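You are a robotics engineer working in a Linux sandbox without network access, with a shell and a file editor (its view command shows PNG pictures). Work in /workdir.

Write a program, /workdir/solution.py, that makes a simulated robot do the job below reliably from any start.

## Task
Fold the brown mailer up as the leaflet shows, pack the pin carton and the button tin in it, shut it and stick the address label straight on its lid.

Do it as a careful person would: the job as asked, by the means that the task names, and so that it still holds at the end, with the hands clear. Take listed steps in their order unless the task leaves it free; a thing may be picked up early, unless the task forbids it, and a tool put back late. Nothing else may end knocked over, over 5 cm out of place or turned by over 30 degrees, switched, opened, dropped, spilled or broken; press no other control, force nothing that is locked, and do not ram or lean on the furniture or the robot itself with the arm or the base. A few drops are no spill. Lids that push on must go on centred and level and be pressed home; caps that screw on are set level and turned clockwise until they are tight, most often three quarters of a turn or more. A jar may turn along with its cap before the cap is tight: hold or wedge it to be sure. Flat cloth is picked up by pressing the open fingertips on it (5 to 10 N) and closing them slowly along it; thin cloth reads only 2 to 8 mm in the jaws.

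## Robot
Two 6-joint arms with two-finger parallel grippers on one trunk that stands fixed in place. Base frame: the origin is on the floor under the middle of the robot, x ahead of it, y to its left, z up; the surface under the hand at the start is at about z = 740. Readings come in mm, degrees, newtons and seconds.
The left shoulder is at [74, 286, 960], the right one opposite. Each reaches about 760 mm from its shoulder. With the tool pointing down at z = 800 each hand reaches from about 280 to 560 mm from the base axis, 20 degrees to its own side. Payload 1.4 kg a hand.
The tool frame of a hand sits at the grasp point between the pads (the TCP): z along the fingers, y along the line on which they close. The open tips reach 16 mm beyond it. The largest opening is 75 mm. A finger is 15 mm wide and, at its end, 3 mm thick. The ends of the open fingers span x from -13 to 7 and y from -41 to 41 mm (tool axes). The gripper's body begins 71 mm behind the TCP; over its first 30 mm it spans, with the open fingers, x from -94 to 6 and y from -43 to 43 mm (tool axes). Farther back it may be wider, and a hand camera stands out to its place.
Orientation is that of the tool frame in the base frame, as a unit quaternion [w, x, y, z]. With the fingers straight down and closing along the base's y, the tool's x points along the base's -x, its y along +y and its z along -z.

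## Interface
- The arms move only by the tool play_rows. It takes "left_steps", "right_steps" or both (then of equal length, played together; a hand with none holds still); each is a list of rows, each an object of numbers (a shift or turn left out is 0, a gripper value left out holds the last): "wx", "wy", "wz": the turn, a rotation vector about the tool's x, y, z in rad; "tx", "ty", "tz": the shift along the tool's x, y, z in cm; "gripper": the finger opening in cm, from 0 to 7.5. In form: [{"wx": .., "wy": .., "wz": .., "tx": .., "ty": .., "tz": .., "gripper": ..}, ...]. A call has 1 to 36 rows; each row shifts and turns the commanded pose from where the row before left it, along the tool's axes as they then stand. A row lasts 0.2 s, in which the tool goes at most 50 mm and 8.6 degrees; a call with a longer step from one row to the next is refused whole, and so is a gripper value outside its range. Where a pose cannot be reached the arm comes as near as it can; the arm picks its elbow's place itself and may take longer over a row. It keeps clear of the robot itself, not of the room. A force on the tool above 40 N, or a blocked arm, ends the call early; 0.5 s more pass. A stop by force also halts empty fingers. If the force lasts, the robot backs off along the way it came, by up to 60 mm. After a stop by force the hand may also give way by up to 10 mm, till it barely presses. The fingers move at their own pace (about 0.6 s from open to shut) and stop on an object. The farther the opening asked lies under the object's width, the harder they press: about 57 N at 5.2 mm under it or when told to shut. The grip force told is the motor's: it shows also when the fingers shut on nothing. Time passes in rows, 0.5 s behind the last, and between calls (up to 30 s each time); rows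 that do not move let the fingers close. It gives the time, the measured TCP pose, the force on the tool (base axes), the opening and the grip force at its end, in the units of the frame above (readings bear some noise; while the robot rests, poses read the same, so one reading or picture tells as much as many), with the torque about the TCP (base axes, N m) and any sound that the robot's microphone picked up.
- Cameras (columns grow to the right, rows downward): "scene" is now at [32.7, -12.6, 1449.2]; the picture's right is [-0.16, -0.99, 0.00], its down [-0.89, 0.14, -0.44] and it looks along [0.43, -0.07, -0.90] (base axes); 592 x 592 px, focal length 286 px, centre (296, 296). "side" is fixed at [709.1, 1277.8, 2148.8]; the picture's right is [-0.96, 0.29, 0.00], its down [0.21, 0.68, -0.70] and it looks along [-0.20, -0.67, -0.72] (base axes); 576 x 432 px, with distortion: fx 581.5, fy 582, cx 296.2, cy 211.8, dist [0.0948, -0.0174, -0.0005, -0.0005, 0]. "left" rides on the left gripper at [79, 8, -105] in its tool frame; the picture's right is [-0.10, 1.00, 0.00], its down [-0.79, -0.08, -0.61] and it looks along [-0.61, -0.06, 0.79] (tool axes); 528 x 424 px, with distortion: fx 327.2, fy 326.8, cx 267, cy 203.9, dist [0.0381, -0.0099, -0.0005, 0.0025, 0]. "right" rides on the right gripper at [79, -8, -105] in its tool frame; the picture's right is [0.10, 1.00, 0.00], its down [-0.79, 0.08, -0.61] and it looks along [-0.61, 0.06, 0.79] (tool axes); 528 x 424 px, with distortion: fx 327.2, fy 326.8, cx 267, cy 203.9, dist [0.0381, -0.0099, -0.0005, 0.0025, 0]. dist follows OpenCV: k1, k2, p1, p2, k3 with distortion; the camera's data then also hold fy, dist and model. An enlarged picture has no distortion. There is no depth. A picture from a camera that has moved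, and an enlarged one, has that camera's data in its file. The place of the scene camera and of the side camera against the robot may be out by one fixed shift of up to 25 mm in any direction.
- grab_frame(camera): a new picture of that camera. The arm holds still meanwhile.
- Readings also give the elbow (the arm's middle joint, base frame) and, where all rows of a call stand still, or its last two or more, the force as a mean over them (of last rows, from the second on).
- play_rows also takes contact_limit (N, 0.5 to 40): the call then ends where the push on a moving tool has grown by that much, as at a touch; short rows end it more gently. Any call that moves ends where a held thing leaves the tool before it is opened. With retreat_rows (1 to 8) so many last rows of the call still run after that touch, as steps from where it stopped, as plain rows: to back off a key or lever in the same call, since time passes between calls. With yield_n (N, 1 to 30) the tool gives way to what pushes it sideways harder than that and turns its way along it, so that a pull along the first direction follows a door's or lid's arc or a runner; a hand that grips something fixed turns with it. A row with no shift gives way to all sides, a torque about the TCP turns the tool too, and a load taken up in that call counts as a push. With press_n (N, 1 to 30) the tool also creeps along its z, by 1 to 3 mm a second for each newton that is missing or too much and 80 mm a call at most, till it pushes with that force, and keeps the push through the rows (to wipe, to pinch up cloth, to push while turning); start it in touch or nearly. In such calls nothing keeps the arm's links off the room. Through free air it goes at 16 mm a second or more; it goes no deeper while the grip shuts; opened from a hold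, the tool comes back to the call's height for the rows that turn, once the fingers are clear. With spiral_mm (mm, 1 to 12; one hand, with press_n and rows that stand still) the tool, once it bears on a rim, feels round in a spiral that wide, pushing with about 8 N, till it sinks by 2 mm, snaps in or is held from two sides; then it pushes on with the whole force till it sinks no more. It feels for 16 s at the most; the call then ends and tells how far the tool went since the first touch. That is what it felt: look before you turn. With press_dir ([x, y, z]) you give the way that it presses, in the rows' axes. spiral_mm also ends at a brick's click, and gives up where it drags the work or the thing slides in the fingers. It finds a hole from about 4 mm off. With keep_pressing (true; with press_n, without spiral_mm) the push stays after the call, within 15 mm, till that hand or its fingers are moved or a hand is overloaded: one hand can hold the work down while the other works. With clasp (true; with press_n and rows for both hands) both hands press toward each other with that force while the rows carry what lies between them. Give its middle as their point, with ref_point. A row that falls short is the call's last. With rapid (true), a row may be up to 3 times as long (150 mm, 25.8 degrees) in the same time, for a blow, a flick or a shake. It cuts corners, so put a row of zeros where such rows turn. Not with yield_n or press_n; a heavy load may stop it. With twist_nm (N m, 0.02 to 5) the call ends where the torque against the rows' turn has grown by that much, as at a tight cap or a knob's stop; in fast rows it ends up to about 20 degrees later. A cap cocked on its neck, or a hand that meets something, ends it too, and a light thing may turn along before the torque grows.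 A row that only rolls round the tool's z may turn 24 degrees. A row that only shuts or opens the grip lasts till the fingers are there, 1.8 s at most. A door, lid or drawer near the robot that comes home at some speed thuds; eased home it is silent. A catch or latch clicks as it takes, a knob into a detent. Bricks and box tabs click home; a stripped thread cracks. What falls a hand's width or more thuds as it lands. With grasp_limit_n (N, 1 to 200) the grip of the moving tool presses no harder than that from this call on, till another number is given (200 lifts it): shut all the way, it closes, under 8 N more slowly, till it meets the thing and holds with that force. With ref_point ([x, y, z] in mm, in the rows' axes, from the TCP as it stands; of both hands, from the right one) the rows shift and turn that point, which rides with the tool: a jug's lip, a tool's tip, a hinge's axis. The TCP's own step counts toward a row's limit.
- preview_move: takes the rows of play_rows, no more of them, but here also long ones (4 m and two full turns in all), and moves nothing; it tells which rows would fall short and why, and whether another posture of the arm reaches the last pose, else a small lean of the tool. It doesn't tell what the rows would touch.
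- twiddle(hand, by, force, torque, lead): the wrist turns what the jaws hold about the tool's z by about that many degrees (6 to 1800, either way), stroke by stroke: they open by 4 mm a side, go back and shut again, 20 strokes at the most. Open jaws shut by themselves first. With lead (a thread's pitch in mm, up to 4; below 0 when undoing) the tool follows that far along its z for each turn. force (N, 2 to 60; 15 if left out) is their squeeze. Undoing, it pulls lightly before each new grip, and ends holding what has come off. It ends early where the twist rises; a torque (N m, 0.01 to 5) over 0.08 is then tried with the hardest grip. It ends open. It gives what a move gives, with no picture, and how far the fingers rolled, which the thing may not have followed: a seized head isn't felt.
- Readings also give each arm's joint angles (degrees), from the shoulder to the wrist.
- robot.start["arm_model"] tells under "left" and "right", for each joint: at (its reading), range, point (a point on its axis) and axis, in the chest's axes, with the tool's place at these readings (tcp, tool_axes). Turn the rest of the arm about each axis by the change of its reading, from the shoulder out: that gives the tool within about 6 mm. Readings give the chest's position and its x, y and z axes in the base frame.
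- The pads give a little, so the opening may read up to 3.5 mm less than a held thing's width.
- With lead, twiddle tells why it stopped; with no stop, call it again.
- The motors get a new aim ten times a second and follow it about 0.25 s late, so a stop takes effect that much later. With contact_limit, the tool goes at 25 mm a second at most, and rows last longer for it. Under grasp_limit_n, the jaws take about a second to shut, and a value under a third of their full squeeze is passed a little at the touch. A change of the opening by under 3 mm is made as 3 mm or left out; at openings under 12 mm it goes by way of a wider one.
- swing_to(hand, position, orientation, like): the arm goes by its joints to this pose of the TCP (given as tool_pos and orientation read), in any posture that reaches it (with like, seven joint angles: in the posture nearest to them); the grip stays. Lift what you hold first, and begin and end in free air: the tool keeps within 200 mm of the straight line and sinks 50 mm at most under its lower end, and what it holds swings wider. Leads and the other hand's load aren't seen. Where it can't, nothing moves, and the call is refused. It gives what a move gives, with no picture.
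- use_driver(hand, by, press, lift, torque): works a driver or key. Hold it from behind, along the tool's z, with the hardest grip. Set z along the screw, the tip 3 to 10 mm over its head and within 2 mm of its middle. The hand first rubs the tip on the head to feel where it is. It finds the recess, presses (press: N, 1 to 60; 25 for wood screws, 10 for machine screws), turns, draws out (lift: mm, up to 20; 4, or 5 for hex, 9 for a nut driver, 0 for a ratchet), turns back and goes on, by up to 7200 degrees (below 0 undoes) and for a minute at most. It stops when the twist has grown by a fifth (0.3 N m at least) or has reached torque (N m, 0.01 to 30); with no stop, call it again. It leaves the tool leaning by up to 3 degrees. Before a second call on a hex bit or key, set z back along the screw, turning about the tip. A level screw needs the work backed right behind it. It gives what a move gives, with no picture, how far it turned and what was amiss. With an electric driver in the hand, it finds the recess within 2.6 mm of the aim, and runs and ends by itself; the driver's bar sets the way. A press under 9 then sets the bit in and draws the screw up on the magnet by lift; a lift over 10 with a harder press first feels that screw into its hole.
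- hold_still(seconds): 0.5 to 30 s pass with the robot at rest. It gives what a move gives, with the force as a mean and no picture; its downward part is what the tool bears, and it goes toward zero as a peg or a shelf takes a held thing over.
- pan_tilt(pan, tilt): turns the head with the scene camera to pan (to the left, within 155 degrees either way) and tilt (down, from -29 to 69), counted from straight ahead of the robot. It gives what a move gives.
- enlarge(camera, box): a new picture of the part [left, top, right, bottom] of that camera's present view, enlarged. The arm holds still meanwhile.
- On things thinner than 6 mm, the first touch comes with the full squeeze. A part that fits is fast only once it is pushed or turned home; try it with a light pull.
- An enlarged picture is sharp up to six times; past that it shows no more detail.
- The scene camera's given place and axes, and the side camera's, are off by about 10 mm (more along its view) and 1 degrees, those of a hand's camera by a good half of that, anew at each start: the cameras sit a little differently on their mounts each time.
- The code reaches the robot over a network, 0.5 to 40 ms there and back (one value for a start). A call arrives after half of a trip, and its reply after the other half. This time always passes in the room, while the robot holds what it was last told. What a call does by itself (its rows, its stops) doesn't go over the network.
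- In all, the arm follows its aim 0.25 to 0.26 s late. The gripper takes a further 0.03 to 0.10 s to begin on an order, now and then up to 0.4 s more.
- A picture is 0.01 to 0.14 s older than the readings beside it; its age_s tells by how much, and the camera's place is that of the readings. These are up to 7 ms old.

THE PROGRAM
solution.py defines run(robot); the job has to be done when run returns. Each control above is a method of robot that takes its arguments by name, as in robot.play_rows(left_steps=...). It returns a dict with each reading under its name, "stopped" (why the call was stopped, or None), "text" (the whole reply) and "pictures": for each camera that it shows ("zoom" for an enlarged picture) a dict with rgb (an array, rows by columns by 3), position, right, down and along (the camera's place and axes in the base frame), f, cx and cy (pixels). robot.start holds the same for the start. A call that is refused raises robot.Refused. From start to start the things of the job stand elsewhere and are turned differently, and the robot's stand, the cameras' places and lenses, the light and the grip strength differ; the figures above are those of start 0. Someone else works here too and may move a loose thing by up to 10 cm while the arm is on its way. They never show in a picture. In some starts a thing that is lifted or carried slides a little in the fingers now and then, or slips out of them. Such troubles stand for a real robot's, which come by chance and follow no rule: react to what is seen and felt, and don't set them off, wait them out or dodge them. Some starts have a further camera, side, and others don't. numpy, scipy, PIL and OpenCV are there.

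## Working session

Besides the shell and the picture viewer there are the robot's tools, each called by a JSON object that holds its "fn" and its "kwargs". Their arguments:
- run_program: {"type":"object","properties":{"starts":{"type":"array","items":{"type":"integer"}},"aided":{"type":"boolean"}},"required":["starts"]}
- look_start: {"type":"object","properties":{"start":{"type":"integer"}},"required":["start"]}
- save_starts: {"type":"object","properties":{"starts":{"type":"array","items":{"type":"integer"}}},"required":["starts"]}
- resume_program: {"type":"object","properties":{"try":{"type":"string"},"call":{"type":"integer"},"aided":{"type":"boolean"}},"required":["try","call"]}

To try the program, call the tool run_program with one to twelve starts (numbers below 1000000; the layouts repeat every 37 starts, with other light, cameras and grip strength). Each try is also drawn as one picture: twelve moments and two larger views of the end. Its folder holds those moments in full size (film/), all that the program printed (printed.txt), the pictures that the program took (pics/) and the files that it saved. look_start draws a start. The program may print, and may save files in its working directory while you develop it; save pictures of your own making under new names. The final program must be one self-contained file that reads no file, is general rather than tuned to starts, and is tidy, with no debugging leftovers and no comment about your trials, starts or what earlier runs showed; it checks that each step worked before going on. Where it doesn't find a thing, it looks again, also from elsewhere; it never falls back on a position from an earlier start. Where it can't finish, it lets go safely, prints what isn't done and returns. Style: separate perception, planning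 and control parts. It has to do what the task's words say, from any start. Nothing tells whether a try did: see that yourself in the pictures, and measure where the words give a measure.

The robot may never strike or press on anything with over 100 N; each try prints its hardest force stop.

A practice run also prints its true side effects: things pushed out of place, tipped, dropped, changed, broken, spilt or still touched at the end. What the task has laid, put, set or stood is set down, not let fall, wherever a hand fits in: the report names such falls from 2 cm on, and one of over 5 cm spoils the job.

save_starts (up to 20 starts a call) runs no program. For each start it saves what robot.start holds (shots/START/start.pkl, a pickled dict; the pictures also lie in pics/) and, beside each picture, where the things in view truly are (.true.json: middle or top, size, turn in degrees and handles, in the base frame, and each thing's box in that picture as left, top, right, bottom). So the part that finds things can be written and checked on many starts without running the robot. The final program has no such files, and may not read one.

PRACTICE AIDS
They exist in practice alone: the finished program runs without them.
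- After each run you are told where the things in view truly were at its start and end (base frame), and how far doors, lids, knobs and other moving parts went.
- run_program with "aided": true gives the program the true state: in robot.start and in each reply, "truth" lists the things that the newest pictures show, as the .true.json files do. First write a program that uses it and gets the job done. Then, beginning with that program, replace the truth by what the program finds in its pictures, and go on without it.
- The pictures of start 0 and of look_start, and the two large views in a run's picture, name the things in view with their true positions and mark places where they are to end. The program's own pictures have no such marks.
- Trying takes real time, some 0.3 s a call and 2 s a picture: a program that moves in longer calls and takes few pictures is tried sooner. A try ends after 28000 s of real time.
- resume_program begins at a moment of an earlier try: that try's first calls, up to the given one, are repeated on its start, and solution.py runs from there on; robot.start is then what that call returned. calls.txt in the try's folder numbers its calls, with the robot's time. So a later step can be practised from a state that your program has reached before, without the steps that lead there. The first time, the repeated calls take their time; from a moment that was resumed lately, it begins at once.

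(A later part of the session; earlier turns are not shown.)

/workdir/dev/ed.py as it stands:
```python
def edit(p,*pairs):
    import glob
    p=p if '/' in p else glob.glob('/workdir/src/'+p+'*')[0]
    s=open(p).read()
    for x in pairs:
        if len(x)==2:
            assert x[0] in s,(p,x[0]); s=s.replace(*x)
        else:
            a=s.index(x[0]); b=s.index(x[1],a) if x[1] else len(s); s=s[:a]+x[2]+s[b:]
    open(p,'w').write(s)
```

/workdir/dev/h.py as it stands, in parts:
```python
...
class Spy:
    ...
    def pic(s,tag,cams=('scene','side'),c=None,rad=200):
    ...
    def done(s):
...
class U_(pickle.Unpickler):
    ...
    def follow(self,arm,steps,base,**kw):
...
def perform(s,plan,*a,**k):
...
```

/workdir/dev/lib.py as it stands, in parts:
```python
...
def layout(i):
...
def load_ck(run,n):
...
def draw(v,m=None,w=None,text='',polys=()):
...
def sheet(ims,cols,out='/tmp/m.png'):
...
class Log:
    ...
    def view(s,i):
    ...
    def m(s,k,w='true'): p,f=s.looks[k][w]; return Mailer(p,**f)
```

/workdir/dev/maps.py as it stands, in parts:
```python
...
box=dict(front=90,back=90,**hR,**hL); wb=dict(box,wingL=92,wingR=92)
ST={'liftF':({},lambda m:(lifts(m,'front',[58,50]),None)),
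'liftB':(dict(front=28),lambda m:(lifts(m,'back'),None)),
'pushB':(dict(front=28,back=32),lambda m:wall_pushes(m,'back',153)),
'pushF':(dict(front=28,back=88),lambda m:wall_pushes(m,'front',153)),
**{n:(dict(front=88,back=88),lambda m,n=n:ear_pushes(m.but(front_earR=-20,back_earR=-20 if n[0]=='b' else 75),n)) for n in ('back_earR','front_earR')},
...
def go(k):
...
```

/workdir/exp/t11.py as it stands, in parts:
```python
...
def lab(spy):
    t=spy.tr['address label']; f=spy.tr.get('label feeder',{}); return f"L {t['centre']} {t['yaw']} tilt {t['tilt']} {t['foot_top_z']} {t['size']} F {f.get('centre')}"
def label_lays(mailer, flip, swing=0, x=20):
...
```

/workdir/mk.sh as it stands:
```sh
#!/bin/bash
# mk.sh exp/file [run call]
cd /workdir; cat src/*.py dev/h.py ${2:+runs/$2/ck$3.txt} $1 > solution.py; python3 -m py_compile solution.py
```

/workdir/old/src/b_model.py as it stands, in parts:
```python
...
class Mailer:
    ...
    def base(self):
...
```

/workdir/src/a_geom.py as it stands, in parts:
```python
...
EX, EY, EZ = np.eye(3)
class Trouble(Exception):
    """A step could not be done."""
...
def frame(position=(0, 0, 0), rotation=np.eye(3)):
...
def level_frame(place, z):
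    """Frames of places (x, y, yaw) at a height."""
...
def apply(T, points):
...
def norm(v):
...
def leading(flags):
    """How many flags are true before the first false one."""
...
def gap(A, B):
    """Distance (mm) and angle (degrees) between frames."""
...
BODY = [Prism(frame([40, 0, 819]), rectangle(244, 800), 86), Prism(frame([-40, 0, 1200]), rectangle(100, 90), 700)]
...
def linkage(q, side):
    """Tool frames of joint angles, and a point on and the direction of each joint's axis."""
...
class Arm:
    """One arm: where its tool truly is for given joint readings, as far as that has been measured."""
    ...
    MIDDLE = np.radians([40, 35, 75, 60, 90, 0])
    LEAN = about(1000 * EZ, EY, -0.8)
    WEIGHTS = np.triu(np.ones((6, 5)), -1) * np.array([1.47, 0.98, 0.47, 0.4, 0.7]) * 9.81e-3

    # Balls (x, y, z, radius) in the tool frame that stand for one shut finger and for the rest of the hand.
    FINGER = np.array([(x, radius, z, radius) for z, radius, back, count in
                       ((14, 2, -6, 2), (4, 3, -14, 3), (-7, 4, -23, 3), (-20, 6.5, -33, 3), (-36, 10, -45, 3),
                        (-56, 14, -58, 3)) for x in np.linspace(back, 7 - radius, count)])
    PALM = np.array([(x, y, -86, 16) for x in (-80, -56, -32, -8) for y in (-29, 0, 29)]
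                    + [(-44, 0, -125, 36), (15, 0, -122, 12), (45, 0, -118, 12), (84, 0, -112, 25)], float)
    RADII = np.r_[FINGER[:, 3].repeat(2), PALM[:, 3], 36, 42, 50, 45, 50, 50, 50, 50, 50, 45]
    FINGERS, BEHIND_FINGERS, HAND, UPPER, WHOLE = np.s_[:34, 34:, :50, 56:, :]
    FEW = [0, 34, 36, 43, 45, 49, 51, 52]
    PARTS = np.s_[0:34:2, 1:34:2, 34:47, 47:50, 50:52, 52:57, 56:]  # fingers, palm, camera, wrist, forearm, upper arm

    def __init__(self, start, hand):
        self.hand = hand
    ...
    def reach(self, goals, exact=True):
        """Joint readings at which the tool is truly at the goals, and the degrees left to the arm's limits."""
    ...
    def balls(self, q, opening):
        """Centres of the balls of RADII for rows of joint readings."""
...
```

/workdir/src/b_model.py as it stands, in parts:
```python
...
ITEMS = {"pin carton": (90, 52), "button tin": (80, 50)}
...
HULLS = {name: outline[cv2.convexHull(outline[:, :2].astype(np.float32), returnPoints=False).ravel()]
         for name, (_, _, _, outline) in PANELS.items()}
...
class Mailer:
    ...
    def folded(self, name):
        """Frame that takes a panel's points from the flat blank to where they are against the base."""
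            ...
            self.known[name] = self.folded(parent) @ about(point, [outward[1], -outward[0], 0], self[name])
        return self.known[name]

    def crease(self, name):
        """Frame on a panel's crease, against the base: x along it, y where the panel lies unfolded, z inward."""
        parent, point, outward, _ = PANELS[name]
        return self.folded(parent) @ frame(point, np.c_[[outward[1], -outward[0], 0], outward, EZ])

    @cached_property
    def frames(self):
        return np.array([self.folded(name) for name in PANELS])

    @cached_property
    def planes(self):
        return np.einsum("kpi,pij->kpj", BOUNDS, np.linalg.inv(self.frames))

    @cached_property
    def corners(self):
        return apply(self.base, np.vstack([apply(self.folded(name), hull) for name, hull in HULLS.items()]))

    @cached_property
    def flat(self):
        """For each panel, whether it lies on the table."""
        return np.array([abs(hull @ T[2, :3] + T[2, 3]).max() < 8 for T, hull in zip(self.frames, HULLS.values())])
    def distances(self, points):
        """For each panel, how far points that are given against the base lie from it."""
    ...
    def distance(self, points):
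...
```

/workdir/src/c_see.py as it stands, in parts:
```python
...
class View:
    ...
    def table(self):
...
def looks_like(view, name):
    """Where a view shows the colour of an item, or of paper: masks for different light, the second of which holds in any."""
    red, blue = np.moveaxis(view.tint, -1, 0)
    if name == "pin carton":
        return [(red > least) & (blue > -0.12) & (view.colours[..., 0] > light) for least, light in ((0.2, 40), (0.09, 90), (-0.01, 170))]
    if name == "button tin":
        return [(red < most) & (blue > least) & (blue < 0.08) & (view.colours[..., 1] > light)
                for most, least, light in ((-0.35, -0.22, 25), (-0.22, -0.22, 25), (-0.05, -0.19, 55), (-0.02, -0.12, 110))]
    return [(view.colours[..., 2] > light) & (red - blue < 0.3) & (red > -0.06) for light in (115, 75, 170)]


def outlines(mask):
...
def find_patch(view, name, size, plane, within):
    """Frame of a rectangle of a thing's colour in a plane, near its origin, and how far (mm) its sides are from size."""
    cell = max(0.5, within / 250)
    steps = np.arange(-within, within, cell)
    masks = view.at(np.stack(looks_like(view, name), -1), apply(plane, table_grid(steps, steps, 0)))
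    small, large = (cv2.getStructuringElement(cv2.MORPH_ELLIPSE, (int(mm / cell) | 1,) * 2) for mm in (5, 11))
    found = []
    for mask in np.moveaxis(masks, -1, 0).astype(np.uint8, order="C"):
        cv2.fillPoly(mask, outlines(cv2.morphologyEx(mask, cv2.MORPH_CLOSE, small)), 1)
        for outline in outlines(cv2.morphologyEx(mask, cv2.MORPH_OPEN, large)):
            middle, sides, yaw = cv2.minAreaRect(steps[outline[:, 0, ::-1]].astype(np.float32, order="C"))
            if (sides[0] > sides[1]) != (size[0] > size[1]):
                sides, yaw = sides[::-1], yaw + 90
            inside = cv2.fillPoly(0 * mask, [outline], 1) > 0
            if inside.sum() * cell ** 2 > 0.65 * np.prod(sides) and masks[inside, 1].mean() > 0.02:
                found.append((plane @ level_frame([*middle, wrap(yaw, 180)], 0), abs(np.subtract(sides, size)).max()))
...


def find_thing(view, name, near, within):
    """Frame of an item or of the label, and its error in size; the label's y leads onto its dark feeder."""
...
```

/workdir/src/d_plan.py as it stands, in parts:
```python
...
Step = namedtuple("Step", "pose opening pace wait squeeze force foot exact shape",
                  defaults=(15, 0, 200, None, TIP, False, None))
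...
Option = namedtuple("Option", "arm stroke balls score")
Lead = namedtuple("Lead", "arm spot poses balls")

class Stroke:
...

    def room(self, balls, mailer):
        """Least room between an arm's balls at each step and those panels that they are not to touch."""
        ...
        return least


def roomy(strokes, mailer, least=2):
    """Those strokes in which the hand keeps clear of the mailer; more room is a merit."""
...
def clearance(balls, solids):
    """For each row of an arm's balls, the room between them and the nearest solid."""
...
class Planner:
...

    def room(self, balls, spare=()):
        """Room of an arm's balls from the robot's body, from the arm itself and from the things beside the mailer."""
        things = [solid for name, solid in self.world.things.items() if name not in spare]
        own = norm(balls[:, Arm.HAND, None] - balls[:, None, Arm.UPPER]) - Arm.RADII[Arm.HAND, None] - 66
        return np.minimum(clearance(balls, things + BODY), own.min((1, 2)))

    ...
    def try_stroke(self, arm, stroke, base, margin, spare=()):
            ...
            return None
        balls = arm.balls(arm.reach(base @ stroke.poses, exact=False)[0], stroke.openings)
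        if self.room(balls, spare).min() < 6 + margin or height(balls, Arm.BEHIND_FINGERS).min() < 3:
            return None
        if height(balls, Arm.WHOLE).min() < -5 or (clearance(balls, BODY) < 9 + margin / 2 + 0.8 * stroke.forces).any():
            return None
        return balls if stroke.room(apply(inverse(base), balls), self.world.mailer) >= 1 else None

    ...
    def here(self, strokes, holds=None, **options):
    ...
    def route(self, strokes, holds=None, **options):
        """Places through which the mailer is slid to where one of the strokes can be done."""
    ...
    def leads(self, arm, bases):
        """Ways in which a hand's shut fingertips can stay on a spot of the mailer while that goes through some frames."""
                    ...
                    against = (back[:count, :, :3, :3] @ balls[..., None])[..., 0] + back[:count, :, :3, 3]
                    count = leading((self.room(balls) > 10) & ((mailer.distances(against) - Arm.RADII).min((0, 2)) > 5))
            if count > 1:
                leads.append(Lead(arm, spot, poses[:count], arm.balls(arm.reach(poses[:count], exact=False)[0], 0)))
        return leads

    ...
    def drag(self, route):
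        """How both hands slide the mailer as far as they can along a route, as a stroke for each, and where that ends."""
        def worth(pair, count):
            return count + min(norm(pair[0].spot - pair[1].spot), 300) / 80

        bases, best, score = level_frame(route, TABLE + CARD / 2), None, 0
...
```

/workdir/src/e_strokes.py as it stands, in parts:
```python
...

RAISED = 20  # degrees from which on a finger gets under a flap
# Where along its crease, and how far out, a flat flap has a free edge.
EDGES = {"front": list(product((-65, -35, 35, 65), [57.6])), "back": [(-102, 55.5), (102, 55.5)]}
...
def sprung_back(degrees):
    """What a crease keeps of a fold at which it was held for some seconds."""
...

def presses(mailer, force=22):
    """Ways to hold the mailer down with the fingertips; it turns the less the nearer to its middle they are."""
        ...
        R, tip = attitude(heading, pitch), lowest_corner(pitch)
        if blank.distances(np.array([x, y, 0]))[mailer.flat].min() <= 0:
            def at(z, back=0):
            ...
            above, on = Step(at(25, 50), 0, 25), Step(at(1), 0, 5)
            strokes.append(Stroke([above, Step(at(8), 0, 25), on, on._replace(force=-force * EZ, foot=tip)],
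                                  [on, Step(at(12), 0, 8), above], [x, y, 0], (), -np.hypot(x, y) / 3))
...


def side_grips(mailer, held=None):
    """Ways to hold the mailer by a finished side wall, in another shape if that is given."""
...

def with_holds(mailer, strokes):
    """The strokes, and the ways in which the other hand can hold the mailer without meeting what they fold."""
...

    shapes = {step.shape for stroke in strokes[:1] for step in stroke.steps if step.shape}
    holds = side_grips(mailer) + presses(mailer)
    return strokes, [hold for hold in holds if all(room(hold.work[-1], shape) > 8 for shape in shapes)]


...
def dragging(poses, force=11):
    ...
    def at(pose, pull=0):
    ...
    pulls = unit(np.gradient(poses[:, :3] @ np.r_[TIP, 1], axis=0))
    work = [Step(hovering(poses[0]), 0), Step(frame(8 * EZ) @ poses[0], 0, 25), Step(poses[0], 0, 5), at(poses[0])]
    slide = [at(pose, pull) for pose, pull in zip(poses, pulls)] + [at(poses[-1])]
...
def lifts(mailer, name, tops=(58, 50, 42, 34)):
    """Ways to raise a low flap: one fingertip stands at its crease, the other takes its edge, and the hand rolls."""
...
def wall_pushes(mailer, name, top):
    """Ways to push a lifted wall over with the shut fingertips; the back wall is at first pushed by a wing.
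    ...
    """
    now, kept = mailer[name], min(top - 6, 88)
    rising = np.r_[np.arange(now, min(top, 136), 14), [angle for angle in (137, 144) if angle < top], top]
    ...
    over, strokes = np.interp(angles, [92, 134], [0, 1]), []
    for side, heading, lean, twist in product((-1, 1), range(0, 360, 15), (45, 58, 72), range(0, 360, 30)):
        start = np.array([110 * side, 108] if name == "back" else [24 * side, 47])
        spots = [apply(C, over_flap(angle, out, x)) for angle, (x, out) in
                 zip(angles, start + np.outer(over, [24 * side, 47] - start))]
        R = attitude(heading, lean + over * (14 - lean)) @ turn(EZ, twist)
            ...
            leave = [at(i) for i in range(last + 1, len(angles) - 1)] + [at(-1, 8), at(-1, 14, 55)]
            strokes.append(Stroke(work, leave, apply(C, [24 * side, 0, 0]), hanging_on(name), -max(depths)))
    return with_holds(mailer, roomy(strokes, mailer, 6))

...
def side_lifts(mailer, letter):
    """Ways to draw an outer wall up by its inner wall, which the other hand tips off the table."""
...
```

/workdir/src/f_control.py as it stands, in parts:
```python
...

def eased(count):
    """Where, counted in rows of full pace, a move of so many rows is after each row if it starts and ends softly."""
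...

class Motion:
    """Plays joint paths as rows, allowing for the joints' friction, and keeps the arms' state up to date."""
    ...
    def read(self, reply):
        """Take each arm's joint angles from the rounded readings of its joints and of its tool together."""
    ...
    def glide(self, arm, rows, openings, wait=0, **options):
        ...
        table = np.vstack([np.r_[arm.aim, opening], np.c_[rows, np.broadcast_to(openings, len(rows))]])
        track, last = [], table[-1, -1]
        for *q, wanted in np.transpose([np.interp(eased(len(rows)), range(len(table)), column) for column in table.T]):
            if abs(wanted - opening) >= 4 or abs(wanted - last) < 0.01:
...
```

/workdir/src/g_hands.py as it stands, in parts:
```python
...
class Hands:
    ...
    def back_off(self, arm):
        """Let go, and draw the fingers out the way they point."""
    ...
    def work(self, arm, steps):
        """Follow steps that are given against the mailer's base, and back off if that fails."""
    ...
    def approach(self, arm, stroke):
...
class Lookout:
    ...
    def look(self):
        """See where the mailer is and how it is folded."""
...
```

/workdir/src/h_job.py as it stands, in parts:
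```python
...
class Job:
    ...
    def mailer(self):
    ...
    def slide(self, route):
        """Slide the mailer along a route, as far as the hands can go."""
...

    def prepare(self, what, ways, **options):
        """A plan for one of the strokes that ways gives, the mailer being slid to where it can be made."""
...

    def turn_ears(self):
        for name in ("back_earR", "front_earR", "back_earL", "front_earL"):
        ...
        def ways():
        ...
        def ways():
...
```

View /workdir/runs/110_start18/film.png

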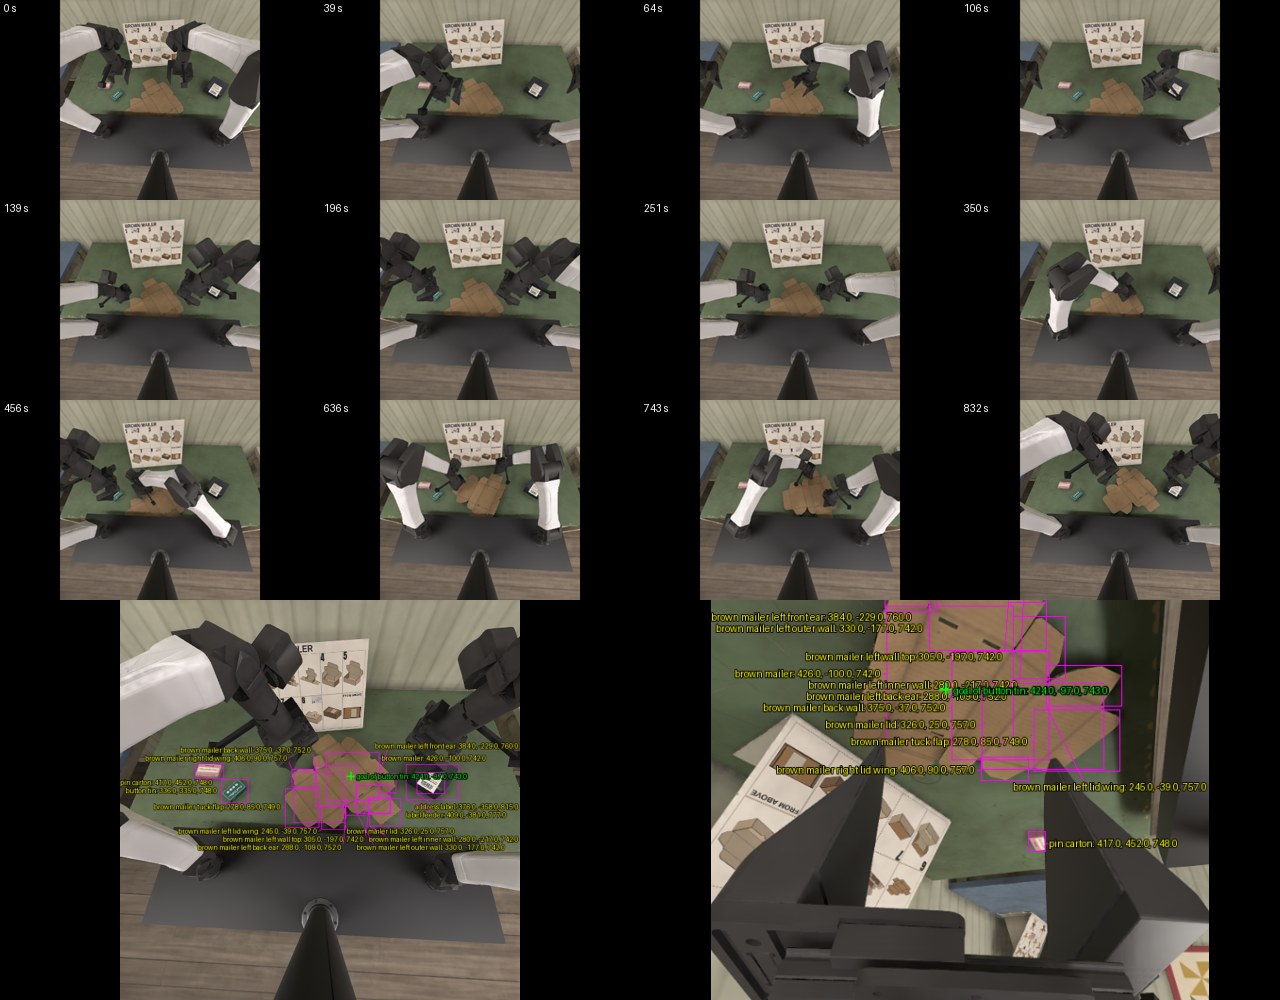

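```bash
cd /workdir && cat > exp/w1.py <<'E'
def main(j,spy):
    global VERBOSE,PICS
    VERBOSE=True; P=j.planner; m=j.mailer
    S,pl=P.drag(P.route(lifts(m,'front',[58]))); a=j.arms[0]; s=S[a]; j.hands.approach(a,s)
    for st in s.work[1:]:
        j.motion.follow(a,[st],m.base); print(np.degrees(a.q),np.degrees(a.q-a.aim),j.motion.reply['left_ft_force'],j.motion.reply['left_torque'])
        spy.pic('a',c=np.array([230,280,800.]),rad=130)
    j.hands.back_off(a)
E
./mk.sh exp/w1.py 110_start18 82
```

```text
(no output)
```

{"fn": "resume_program", "kwargs": {"try": "110_start18", "call": 82, "aided": true}}

```text
start 18: the program ran to its end; ended at 149 s after 14 calls; force stops 0; side effects: none; picture: runs/111_start18/film.png
truly, at the start (base frame, mm): brown mailer middle [303.0, 5.0, 741.0], turned 34.0 degrees; pin carton middle [417.0, 452.0, 748.0], turned 88.0 degrees; brown mailer inside top [301.0, 9.0, 743.0], turned 34.0 degrees; button tin middle [336.0, 335.0, 748.0], turned 142.0 degrees; address label middle [376.0, -358.0, 815.0], turned -126.0 degrees; brown mailer front wall middle [349.0, -63.0, 741.0], turned to 0.0 degrees (shut 90.0, open 0.0); brown mailer right lid wing middle [298.0, 200.0, 741.0], turned to 0.0 degrees (shut 90.0, open 0.0); brown mailer left front ear middle [254.0, -126.0, 741.0], turned to -0.0 degrees (shut 90.0, open 0.0); brown mailer right back ear middle [353.0, 136.0, 741.0], turned to 0.0 degrees (shut 90.0, open 0.0); brown mailer left outer wall middle [201.0, -63.0, 741.0], turned to -0.0 degrees (shut 90.0, open 0.0); brown mailer lid middle [212.0, 142.0, 741.0], turned to -0.0 degrees (shut 90.0, open 0.0); brown mailer right front ear middle [443.0, 1.0, 741.0], turned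 to -0.0 degrees (shut 90.0, open 0.0); brown mailer left wall top middle [175.0, -81.0, 741.0], turned to -0.0 degrees (shut 90.0, open 0.0); brown mailer tuck flap middle [169.0, 207.0, 741.0], turned to -0.0 degrees (shut 90.0, open 0.0); brown mailer back wall middle [257.0, 75.0, 741.0], turned to -0.0 degrees (shut 90.0, open 0.0); brown mailer right outer wall middle [405.0, 73.0, 741.0], turned to -0.0 degrees (shut 90.0, open 0.0)
truly, at the end (base frame, mm): brown mailer middle [302.0, 8.0, 742.0], turned 34.0 degrees; pin carton middle [417.0, 452.0, 748.0], turned 88.0 degrees; brown mailer inside top [300.0, 11.0, 743.0], turned 34.0 degrees; button tin middle [336.0, 335.0, 748.0], turned 142.0 degrees; address label middle [376.0, -358.0, 815.0], turned -126.0 degrees; brown mailer right lid wing middle [295.0, 202.0, 742.0], turned to -0.0 degrees (shut 90.0, open 0.0); brown mailer tuck flap middle [166.0, 208.0, 742.0], turned to 0.0 degrees (shut 90.0, open 0.0); brown mailer lid middle [210.0, 144.0, 742.0], turned to -0.0 degrees (shut 90.0, open 0.0); brown mailer right back ear middle [350.0, 139.0, 742.0], turned to 0.0 degrees (shut 90.0, open 0.0); brown mailer back wall middle [256.0, 76.0, 742.0], turned to -0.0 degrees (shut 90.0, open 0.0); brown mailer left lid wing middle [124.0, 86.0, 741.0], turned to -0.0 degrees (shut 90.0, open 0.0); brown mailer right outer wall middle [404.0, 77.0, 742.0], turned to 0.0 degrees (shut 90.0, open 0.0); brown mailer right wall top middle [430.0, 95.0, 742.0], turned to -0.0 degrees (shut 90.0, open 0.0); brown mailer right inner wall middle [457.0, 113.0, 742.0], turned to -0.0 degrees (shut 90.0, open 0.0); brown mailer left back ear middle [163.0, 11.0, 742.0], turned to 0.0 degrees (shut 90.0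, open 0.0); brown mailer left front ear middle [255.0, -124.0, 742.0], turned to 0.0 degrees (shut 90.0, open 0.0)
truly, parts that move: brown mailer front wall turns from 90 (shut) to 0 (open) degrees: 0 at the start, 0 to 0 on the way, 0 at the end; brown mailer right lid wing turns from 90 (shut) to 0 (open) degrees: 0 at the start, 0 to 0 on the way, -0 at the end; brown mailer left front ear turns from 90 (shut) to 0 (open) degrees: -0 at the start, -0 to -0 on the way, 0 at the end; brown mailer right back ear turns from 90 (shut) to 0 (open) degrees: 0 at the start, 0 to 0 on the way, 0 at the end; brown mailer left outer wall turns from 90 (shut) to 0 (open) degrees: -0 at the start, -0 to -0 on the way, -0 at the end; brown mailer lid turns from 90 (shut) to 0 (open) degrees: -0 at the start, -0 to -0 on the way, -0 at the end; brown mailer right front ear turns from 90 (shut) to 0 (open) degrees: -0 at the start, -0 to -0 on the way, -0 at the end; brown mailer left wall top turns from 90 (shut) to 0 (open) degrees: -0 at the start, -0 to -0 on the way, -0 at the end
    84 l tip=[104. 166.  12.] e=[-0.  1. -0.] F=[0. 2. 2.] w=0/41 B=[-4. -1.],0,0 
[ 13.4  10.4 155.2  -8.1  67.5 -36.3] [-0.   0.2 -0.2  0.6  0.  -0.2] [-0.8, 1.6, 2.4] [-0.01, 0.08, -0.04]
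    89 l tip=[105. 166.   5.] e=[0. 1. 1.] F=[ 0.  3. 10.] w=0/41 B=[-4. -1.],0,0 
[ 13.4  12.7 155.4 -10.4  67.6 -36.3] [-0.  -0.1 -0.5  1.2  0.1 -0.2] [-1.4, 2.2, 9.5] [0.03, 0.0, -0.08]
    92 l tip=[105. 168.   4.] e=[  7. -16.   8.] F=[ 1.  4. 22.] w=0/40 B=[-4. -1.],0,0 
[ 13.5  12.7 155.9 -11.2  68.  -36.2] [ 0.1 -0.6 -0.2 -2.9 -1.6  0.1] [-1.5, 3.9, 22.1] [0.04, -0.09, 0.0]
real 17 cpu 2
```

```bash
cd /workdir && cat > /tmp/a.py <<'E'
exec(open('/workdir/dev/lib.py').read())
L=Log('110_start6'); n=L.looks[-1]['views'][-1]; print(n,len(L.views))
T=level_frame([417,96,176],751)
sheet([draw(L.view(i),w=330,text=f"{i} {find_thing(L.view(i),'pin carton',T[:3,3],150)[1]:.0f}") for i in list(range(n-2,n+10))],4)
E
python3 /tmp/a.py; head -24 runs/110_start6/printed.txt | cut -c1-150 | tail -18
```

```text
176 192
#97 t=182 [ 376.   50. -125.]   
#110 t=216 [ 374.   42. -122.]   
#123 t=250 [ 379.   36. -117.]   
  do r z=[-0.3  0.  -0.9] at=[ 64. -83.  76.] n=12 
#143 t=308  front=26  
  do r z=[ 0. -0. -1.] at=[102.  82.  74.] n=12 
#162 t=357    
  do r z=[ 0. -0. -1.] at=[103.  82.  74.] n=12 
#179 t=404  back=33  
#193 t=442 [333.  51. -92.] back=28  
#206 t=475 [364.  26. -83.]   
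  do l z=[ 1.   0.  -0.3] at=[-178.  159.   55.] n=19 hold [183.  -3.  18.]
#221 t=527 [354.  24. -80.] back=77  
  do r z=[-0.8  0.  -0.5] at=[170. 101. 138.] n=16 hold [-184.    0.   18.]
#238 t=578  back=96 beR=-37 beL=-37  
#252 t=622 [439.  29. -91.] back=90  
  do r z=[-0.4  0.6 -0.7] at=[   1. -150.   51.] n=19 hold [-184.    0.   18.]
#269 t=671 [473.  30. -82.] front=47  
```

View /tmp/m.png

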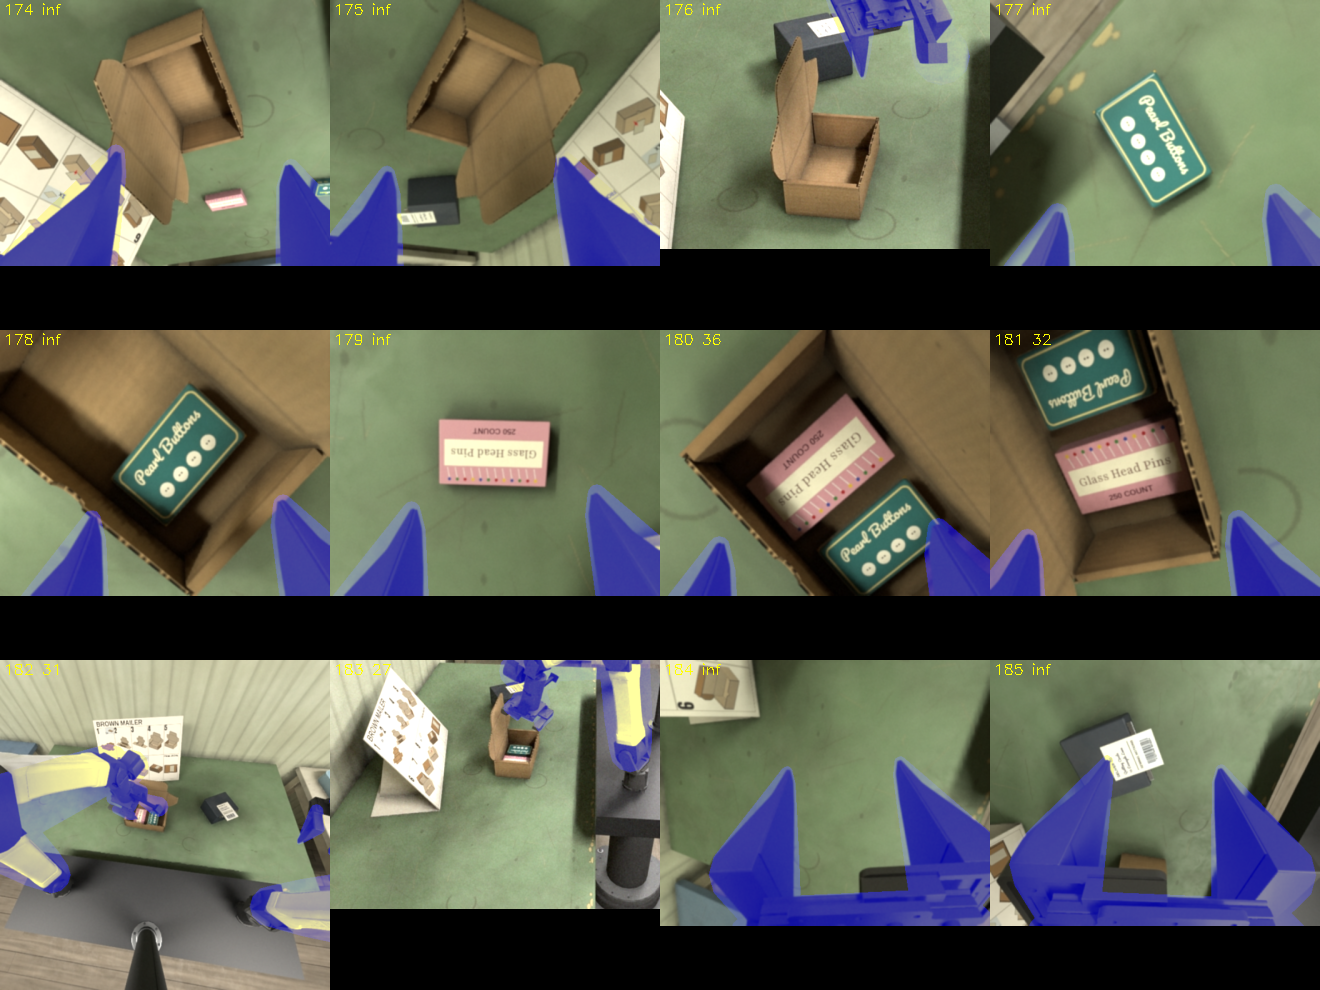

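```bash
cd /workdir && cat > /tmp/a.py <<'E'
exec(open('/workdir/dev/lib.py').read())
print(layout(6)['label feeder'],layout(6)['address label'])
for n in (558,580):
  d=load_ck('110_start6',n); P=d['planner']; W=d['world']; m=W.mailer; mo=d['motion']; P.whim=0 if n==558 else 5
  p=P.here(*side_lifts(m,'R')); a=p.arm; s=p.stroke; print(s.poses[0][:3,2:].T,W.label[:3,3])
  B=a.balls(a.reach(m.base@s.poses)[0],s.openings); D=W.things['feeder'].distance(B)-Arm.RADII; print(D.min(1).round(),D.argmin(1),B[0,D[0].argmin()],B[1,D[1].argmin()])
L=Log('110_start6')
for k,l in enumerate(L.looks):
    v=L.view(l['views'][0]); f=glob.glob(L.files[L.views[l['views'][1]]['k']].replace('.png','*'))
    if k==0: print(f)
E
python3 /tmp/a.py
```

```text
Traceback (most recent call last):
  File "/tmp/a.py", line 2, in <module>
    print(layout(6)['label feeder'],layout(6)['address label'])
          ~~~~~~~~~^^^^^^^^^^^^^^^^
KeyError: 'label feeder'
```

```bash
cd /workdir && sed -i "s/^print(layout(6).*/print([layout(i).get('label feeder') for i in range(5)])/" /tmp/a.py && python3 /tmp/a.py
```

```text
[None, {'name': 'label feeder', 'centre': [610.0, -214.0, 777.0], 'size': [120.0, 118.0, 75.0], 'yaw': -57.0, 'tilt': 0, 'foot_top_z': [740.0, 815.0]}, {'name': 'label feeder', 'centre': [423.0, -165.0, 777.0], 'size': [120.0, 118.0, 75.0], 'yaw': -94.0, 'tilt': 0, 'foot_top_z': [740.0, 815.0]}, None, {'name': 'label feeder', 'centre': [346.0, -378.0, 777.0], 'size': [120.0, 118.0, 75.0], 'yaw': -91.0, 'tilt': 0, 'foot_top_z': [740.0, 815.0]}]
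[[ -0.8   0.4  -0.5]
 [247.8 -36.3  95.2]] [ 459.5 -310.4  815. ]
[ 15.  13.  13.  49.  84. 116. 142. 166. 186. 201. 215. 195. 167. 130. 119. 151.] [29 34 34 34 34 29 23 23  5  1  1  1 23 29 29 17] [ 403.  -275.7  843.6] [ 439.8 -244.2  843.3]
[[ -0.6   0.7  -0.4]
 [233.5 -60.8  85.7]] [ 459.5 -310.4  815. ]
[ 31.  28.  28.  61.  97. 130. 156. 175. 190. 206. 220. 200. 178. 144. 133. 163.] [29 34 34 34 34 37 23  1  1  1  1  1  5 37 29 23] [ 349.3 -263.   836.1] [ 392.9 -243.2  843.8]
['/workdir/runs/110_start6/pics/100_zoom.json', '/workdir/runs/110_start6/pics/100_zoom.png']
```

View /workdir/runs/111_start18/m.png

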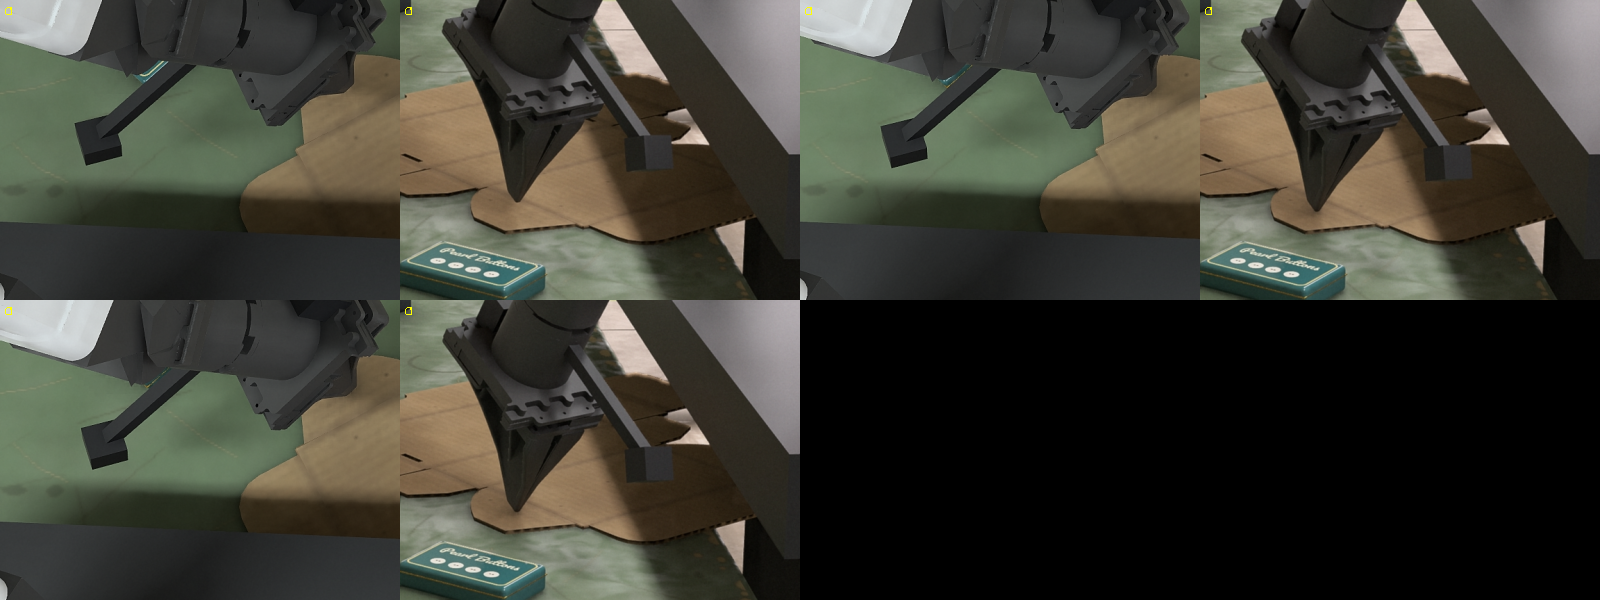

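```bash
cd /workdir && python3 - <<'E'
exec(open('dev/ed.py').read())
edit('a',("[(x, y, -86, 16) for x in (-80, -56, -32, -8) for y in (-29, 0, 29)]","[(x, y, -80, 11) for x in (-85, -58, -30, -3) for y in (-34, 0, 34)]"))
edit('c',('''    small, large = (cv2.getStructuringElement(cv2.MORPH_ELLIPSE, (int(mm / cell) | 1,) * 2) for mm in (5, 11))
    found = []
    for mask in np.moveaxis(masks, -1, 0).astype(np.uint8, order="C"):
        cv2.fillPoly(mask, outlines(cv2.morphologyEx(mask, cv2.MORPH_CLOSE, small)), 1)
        for outline in outlines(cv2.morphologyEx(mask, cv2.MORPH_OPEN, large)):
''','''    speck, *gaps = (cv2.getStructuringElement(cv2.MORPH_ELLIPSE, (int(mm / cell) | 1,) * 2) for mm in (11, 5, 28))
    found = []
    for mask, across in product(np.moveaxis(masks, -1, 0).astype(np.uint8, order="C"), gaps):
        mask = cv2.fillPoly(0 * mask, outlines(cv2.morphologyEx(mask, cv2.MORPH_CLOSE, across)), 1)
        for outline in outlines(cv2.morphologyEx(mask, cv2.MORPH_OPEN, speck)):
'''),
('''        return [(red > least) & (blue > -0.12) & (view.colours[..., 0] > light) for least, light in ((0.2, 40), (0.09, 90), (-0.01, 170))]''',
'''        return [(red > least) & (blue > -cast) & (view.colours[..., 0] > light)
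                for least, cast, light in ((0.2, 0.12, 40), (0.09, 0.12, 70), (-0.01, 0.12, 170), (0.35, 0.22, 30))]'''))
edit('f',('def eased','class Motion','''def eased(lengths):
    """Where, counted in steps of these lengths, a move is after each row if it starts, slows down and ends softly."""
    paces = np.maximum(lengths, 3)
    for i in reversed(range(len(paces) - 1)):
        paces[i] = min(paces[i], paces[i + 1] + 5)
    times = np.r_[0, np.cumsum(np.maximum(lengths / paces, 1))]
    speeds = np.r_[0.2, 0.55, np.ones(int(np.ceil(times[-1])) - 1), 0.6, 0.28, 0.08]
    return np.interp(np.cumsum(speeds) / speeds.sum(), times / times[-1], range(len(times)))


'''),
('''        track, last = [], table[-1, -1]
        for *q, wanted in np.transpose([np.interp(eased(len(rows)), range(len(table)), column) for column in table.T]):''',
'''        poses, track, last = linkage(table[:, :6], arm.side)[0], [], table[-1, -1]
        marks = eased(gap(poses[:-1], poses[1:])[0])
        for *q, wanted in np.transpose([np.interp(marks, range(len(table)), column) for column in table.T]):'''))
edit('e',("Step(at(8), 0, 25), on,","Step(at(14), 0, 20), on,"),("Step(frame(8 * EZ) @ poses[0], 0, 25)","Step(frame(14 * EZ) @ poses[0], 0, 20)"),
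('''    for side, heading, lean, twist in product((-1, 1), range(0, 360, 15), (45, 58, 72), range(0, 360, 30)):
        start = np.array([110 * side, 108] if name == "back" else [24 * side, 47])
''','''    ends = (-40, 40) if name == "back" else (-68, -24, 24, 68)
    for end, heading, lean, twist in product(ends, range(0, 360, 15), (45, 58, 72), range(0, 360, 30)):
        start = np.array([110 * np.sign(end), 108] if name == "back" else [end, 47])
'''),("[24 * side, 47] - start","[end, 47] - start"),("apply(C, [24 * side, 0, 0])","apply(C, [end, 0, 0])"),
("    return with_holds(mailer, roomy(strokes, mailer, 6))","    return with_holds(mailer, roomy(strokes, mailer, 6), 200 if name == \"back\" else 150)"),
("def with_holds(mailer, strokes):","def with_holds(mailer, strokes, within=150):"),("side_grips(mailer) + presses(mailer)","side_grips(mailer) + presses(mailer, within)"),
("def presses(mailer, force=22):","def presses(mailer, within, force=22):"),
("        if blank.distances(np.array([x, y, 0]))","        if abs(x) < within and blank.distances(np.array([x, y, 0]))"),
("now, kept = mailer[name], min(top - 6, 88)","now, kept = mailer[name], min(max(sprung_back(top), mailer[name] + 6), 88)"),
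)
edit('d',('''        own = norm(balls[:, Arm.HAND, None] - balls[:, None, Arm.UPPER]) - Arm.RADII[Arm.HAND, None] - 66
        return np.minimum(clearance(balls, things + BODY), own.min((1, 2)))''','''        own = norm(balls[:, Arm.HAND, None] - balls[:, None, Arm.UPPER]) - Arm.RADII[Arm.HAND, None] - 66
        return np.min([clearance(balls, things) - 6, clearance(balls, BODY) - 3 - force, own.min((1, 2))], 0)'''),
('''    def room(self, balls, spare=()):
        """Room of an arm's balls from the robot's body, from the arm itself and from the things beside the mailer."""''','''    def room(self, balls, spare=(), force=0):
        """Room of an arm's balls from the robot's body, from the arm itself and from the things beside the mailer.

        For each newton of force the arm is aimed a millimetre off, and the robot keeps that aim clear of its body.
        """'''),
('''        if self.room(balls, spare).min() < 6 + margin''','''        if self.room(balls, spare, stroke.forces).min() < 6 + margin'''),
(''' or (clearance(balls, BODY) < 9 + margin / 2 + 0.8 * stroke.forces).any():
''',''':
'''),
('''        balls = arm.balls(arm.reach(base @ stroke.poses, exact=False)[0], stroke.openings)
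''','''        solids = BODY + [solid for name, solid in self.world.things.items() if name not in ITEMS]
        if any((solid.distance(apply(base, stroke.swept)) < 10).any() for solid in solids):
            return None
        balls = arm.balls(arm.reach(base @ stroke.poses, exact=False)[0], stroke.openings)
'''),
('''    def room(self, balls, mailer):''','''    @cached_property
    def swept(self):
        """Points above the table through which the mailer's corners go."""
        corners = np.reshape([step.shape.own_corners for step in self.work if step.shape], (-1, 3))
        return corners[corners[:, 2] > 20]

    def room(self, balls, mailer):'''),
("count = leading((self.room(balls) > 10) &","count = leading((self.room(balls, force=13) > 8) &"),
('''            return count + min(norm(pair[0].spot - pair[1].spot), 300) / 80
''','''            return count + min(norm(pair[0].spot - pair[1].spot), 300) / 80 + pair[0].merit + pair[1].merit
'''),
('"arm spot poses balls"','"arm spot poses balls merit"'),
('''                leads.append(Lead(arm, spot, poses[:count], arm.balls(arm.reach(poses[:count], exact=False)[0], 0)))''',
'''                balls = arm.balls(arm.reach(poses[:count], exact=False)[0], 0)
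                leads.append(Lead(arm, spot, poses[:count], balls, self.random.uniform(0, self.whim / 5)))'''))
edit('b',('''    @cached_property
    def corners(self):
        return apply(self.base, np.vstack([apply(self.folded(name), hull) for name, hull in HULLS.items()]))
''','''    @cached_property
    def own_corners(self):
        return np.vstack([apply(self.folded(name), hull) for name, hull in HULLS.items()])

    @property
    def corners(self):
        return apply(self.base, self.own_corners)
'''))
edit('h',('    def prepare','    def turn_ears','''    def attempts(self, count):
        """Count some attempts, with more and more liberty to do things in another way."""
        for attempt in range(count):
            self.planner.whim = 5 * attempt
            yield attempt

    def prepare(self, what, ways, **options):
        """A plan for one of the strokes that ways gives, the mailer being slid to where it can be made."""
        for _ in range(7):
            strokes, holds = ways()
            plan = self.planner.here(strokes, holds, **options)
            if plan:
                return plan
            route = self.planner.route(strokes, holds, **options)
            if route is None:
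                break
            self.slide(route)
            self.planner.whim += 3
        raise Trouble("there is no room on the table for " + what)

    def achieve(self, what, done, ways, tries=6):
        """Repeat the strokes that ways gives until done says so."""
        for self.tried in self.attempts(tries):
            if done():
                return
            self.hands.perform(self.prepare(what, ways))
            self.lookout.look()
        if not done():
            raise Trouble(what + " did not work")

    def lay_out(self):
        """Turn the flat mailer so that its front is towards the robot."""
        for _ in self.attempts(6):
            route = self.planner.route(lifts(self.mailer, "front", [58]))
            if route is None or norm((route[-1] - route[0]) * [1, 1, 4]) < 70:
                return
            self.slide(route)

    def raise_walls(self):
        """The back wall is half raised first, as a low lid tips the mailer and an upright one is in the hands' way."""
        def lift(name, least):
            self.achieve(f"lifting the {name} wall", lambda: self.mailer[name] > least and self.mailer["rear"] < 4,
                         lambda: (lifts(self.mailer, name), None), 8)

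        def push(name, least, top):
            self.achieve(f"folding the {name} wall", lambda: self.mailer[name] > least,
                         lambda: wall_pushes(self.mailer, name, top + min(2 * self.tried, 7)))
        lift("back", 26)
        lift("front", 22)
        push("back", 42, 100)
        push("front", 83, 149)
        push("back", 83, 149)

'''))
edit('e',("RAISED = 20  # degrees from which on a finger gets under a flap\n",""))
edit('dev/maps.py',("'liftF':({},lambda m:(lifts(m,'front',[58,50]),None))","'liftF':(dict(back=33),lambda m:(lifts(m,'front',[58,50]),None))"),("'liftB':(dict(front=28)","'liftB':({}"),
("'pushB':(dict(front=28,back=32),lambda m:wall_pushes(m,'back',153))","'pushB0':(dict(front=28,back=32),lambda m:wall_pushes(m,'back',100)),'pushB':(dict(front=88,back=53),lambda m:wall_pushes(m,'back',150))"),("dict(front=28,back=88),lambda m:wall_pushes(m,'front',153)","dict(front=28,back=53),lambda m:wall_pushes(m,'front',150)"))
E
time python3 dev/maps.py
```

```text
multiprocessing.pool.RemoteTraceback: 
"""
Traceback (most recent call last):
  File "/workdir/dev/maps.py", line 27, in go
    with contextlib.redirect_stdout(b): pm(P,*w(m),xs=(360,400,440,480),tag=k)
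                                        ~~^^^^^^^^^^^^^^^^^^^^^^^^^^^^^^^^^^^^
  File "<string>", line 71, in pm
  File "<string>", line 71, in <genexpr>
  File "<string>", line 71, in <genexpr>
  File "/workdir/src/d_plan.py", line 248, in choose
    workers = list(islice(fitting(pairs, scores[:, k], base), 24 if holds else 1))
  File "/workdir/src/d_plan.py", line 237, in fitting
    balls = self.try_stroke(*pairs[i], base, margin, spare)
  File "/workdir/src/d_plan.py", line 218, in try_stroke
    if self.room(balls, spare, stroke.forces).min() < 6 + margin or height(balls, Arm.BEHIND_FINGERS).min() < 3:
       ~~~~~~~~~^^^^^^^^^^^^^^^^^^^^^^^^^^^^^
  File "/workdir/src/d_plan.py", line 98, in room
    return np.min([clearance(balls, things) - 6, clearance(balls, BODY) - 3 - force, own.min((1, 2))], 0)
                   ~~~~~~~~~^^^^^^^^^^^^^^^
  File "/workdir/src/d_plan.py", line 56, in clearance
    return np.min([(solid.distance(balls) - Arm.RADII).min(1) for solid in solids], 0)
           ~~~~~~^^^^^^^^^^^^^^^^^^^^^^^^^^^^^^^^^^^^^^^^^^^^^^^^^^^^^^^^^^^^^^^^^^^^^
ValueError: zero-size array to reduction operation minimum which has no identity
"""

The above exception was the direct cause of the following exception:

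Traceback (most recent call last):
  File "/workdir/dev/maps.py", line 31, in <module>
    for o in Pool(2).imap(go,sys.argv[1:] or ST): print(o,end='')
             ~~~~~~~~~~~~^^^^^^^^^^^^^^^^^^^^^^^
ValueError: zero-size array to reduction operation minimum which has no identity

real	0m1.508s
user	0m1.535s
sys	0m0.163s
```

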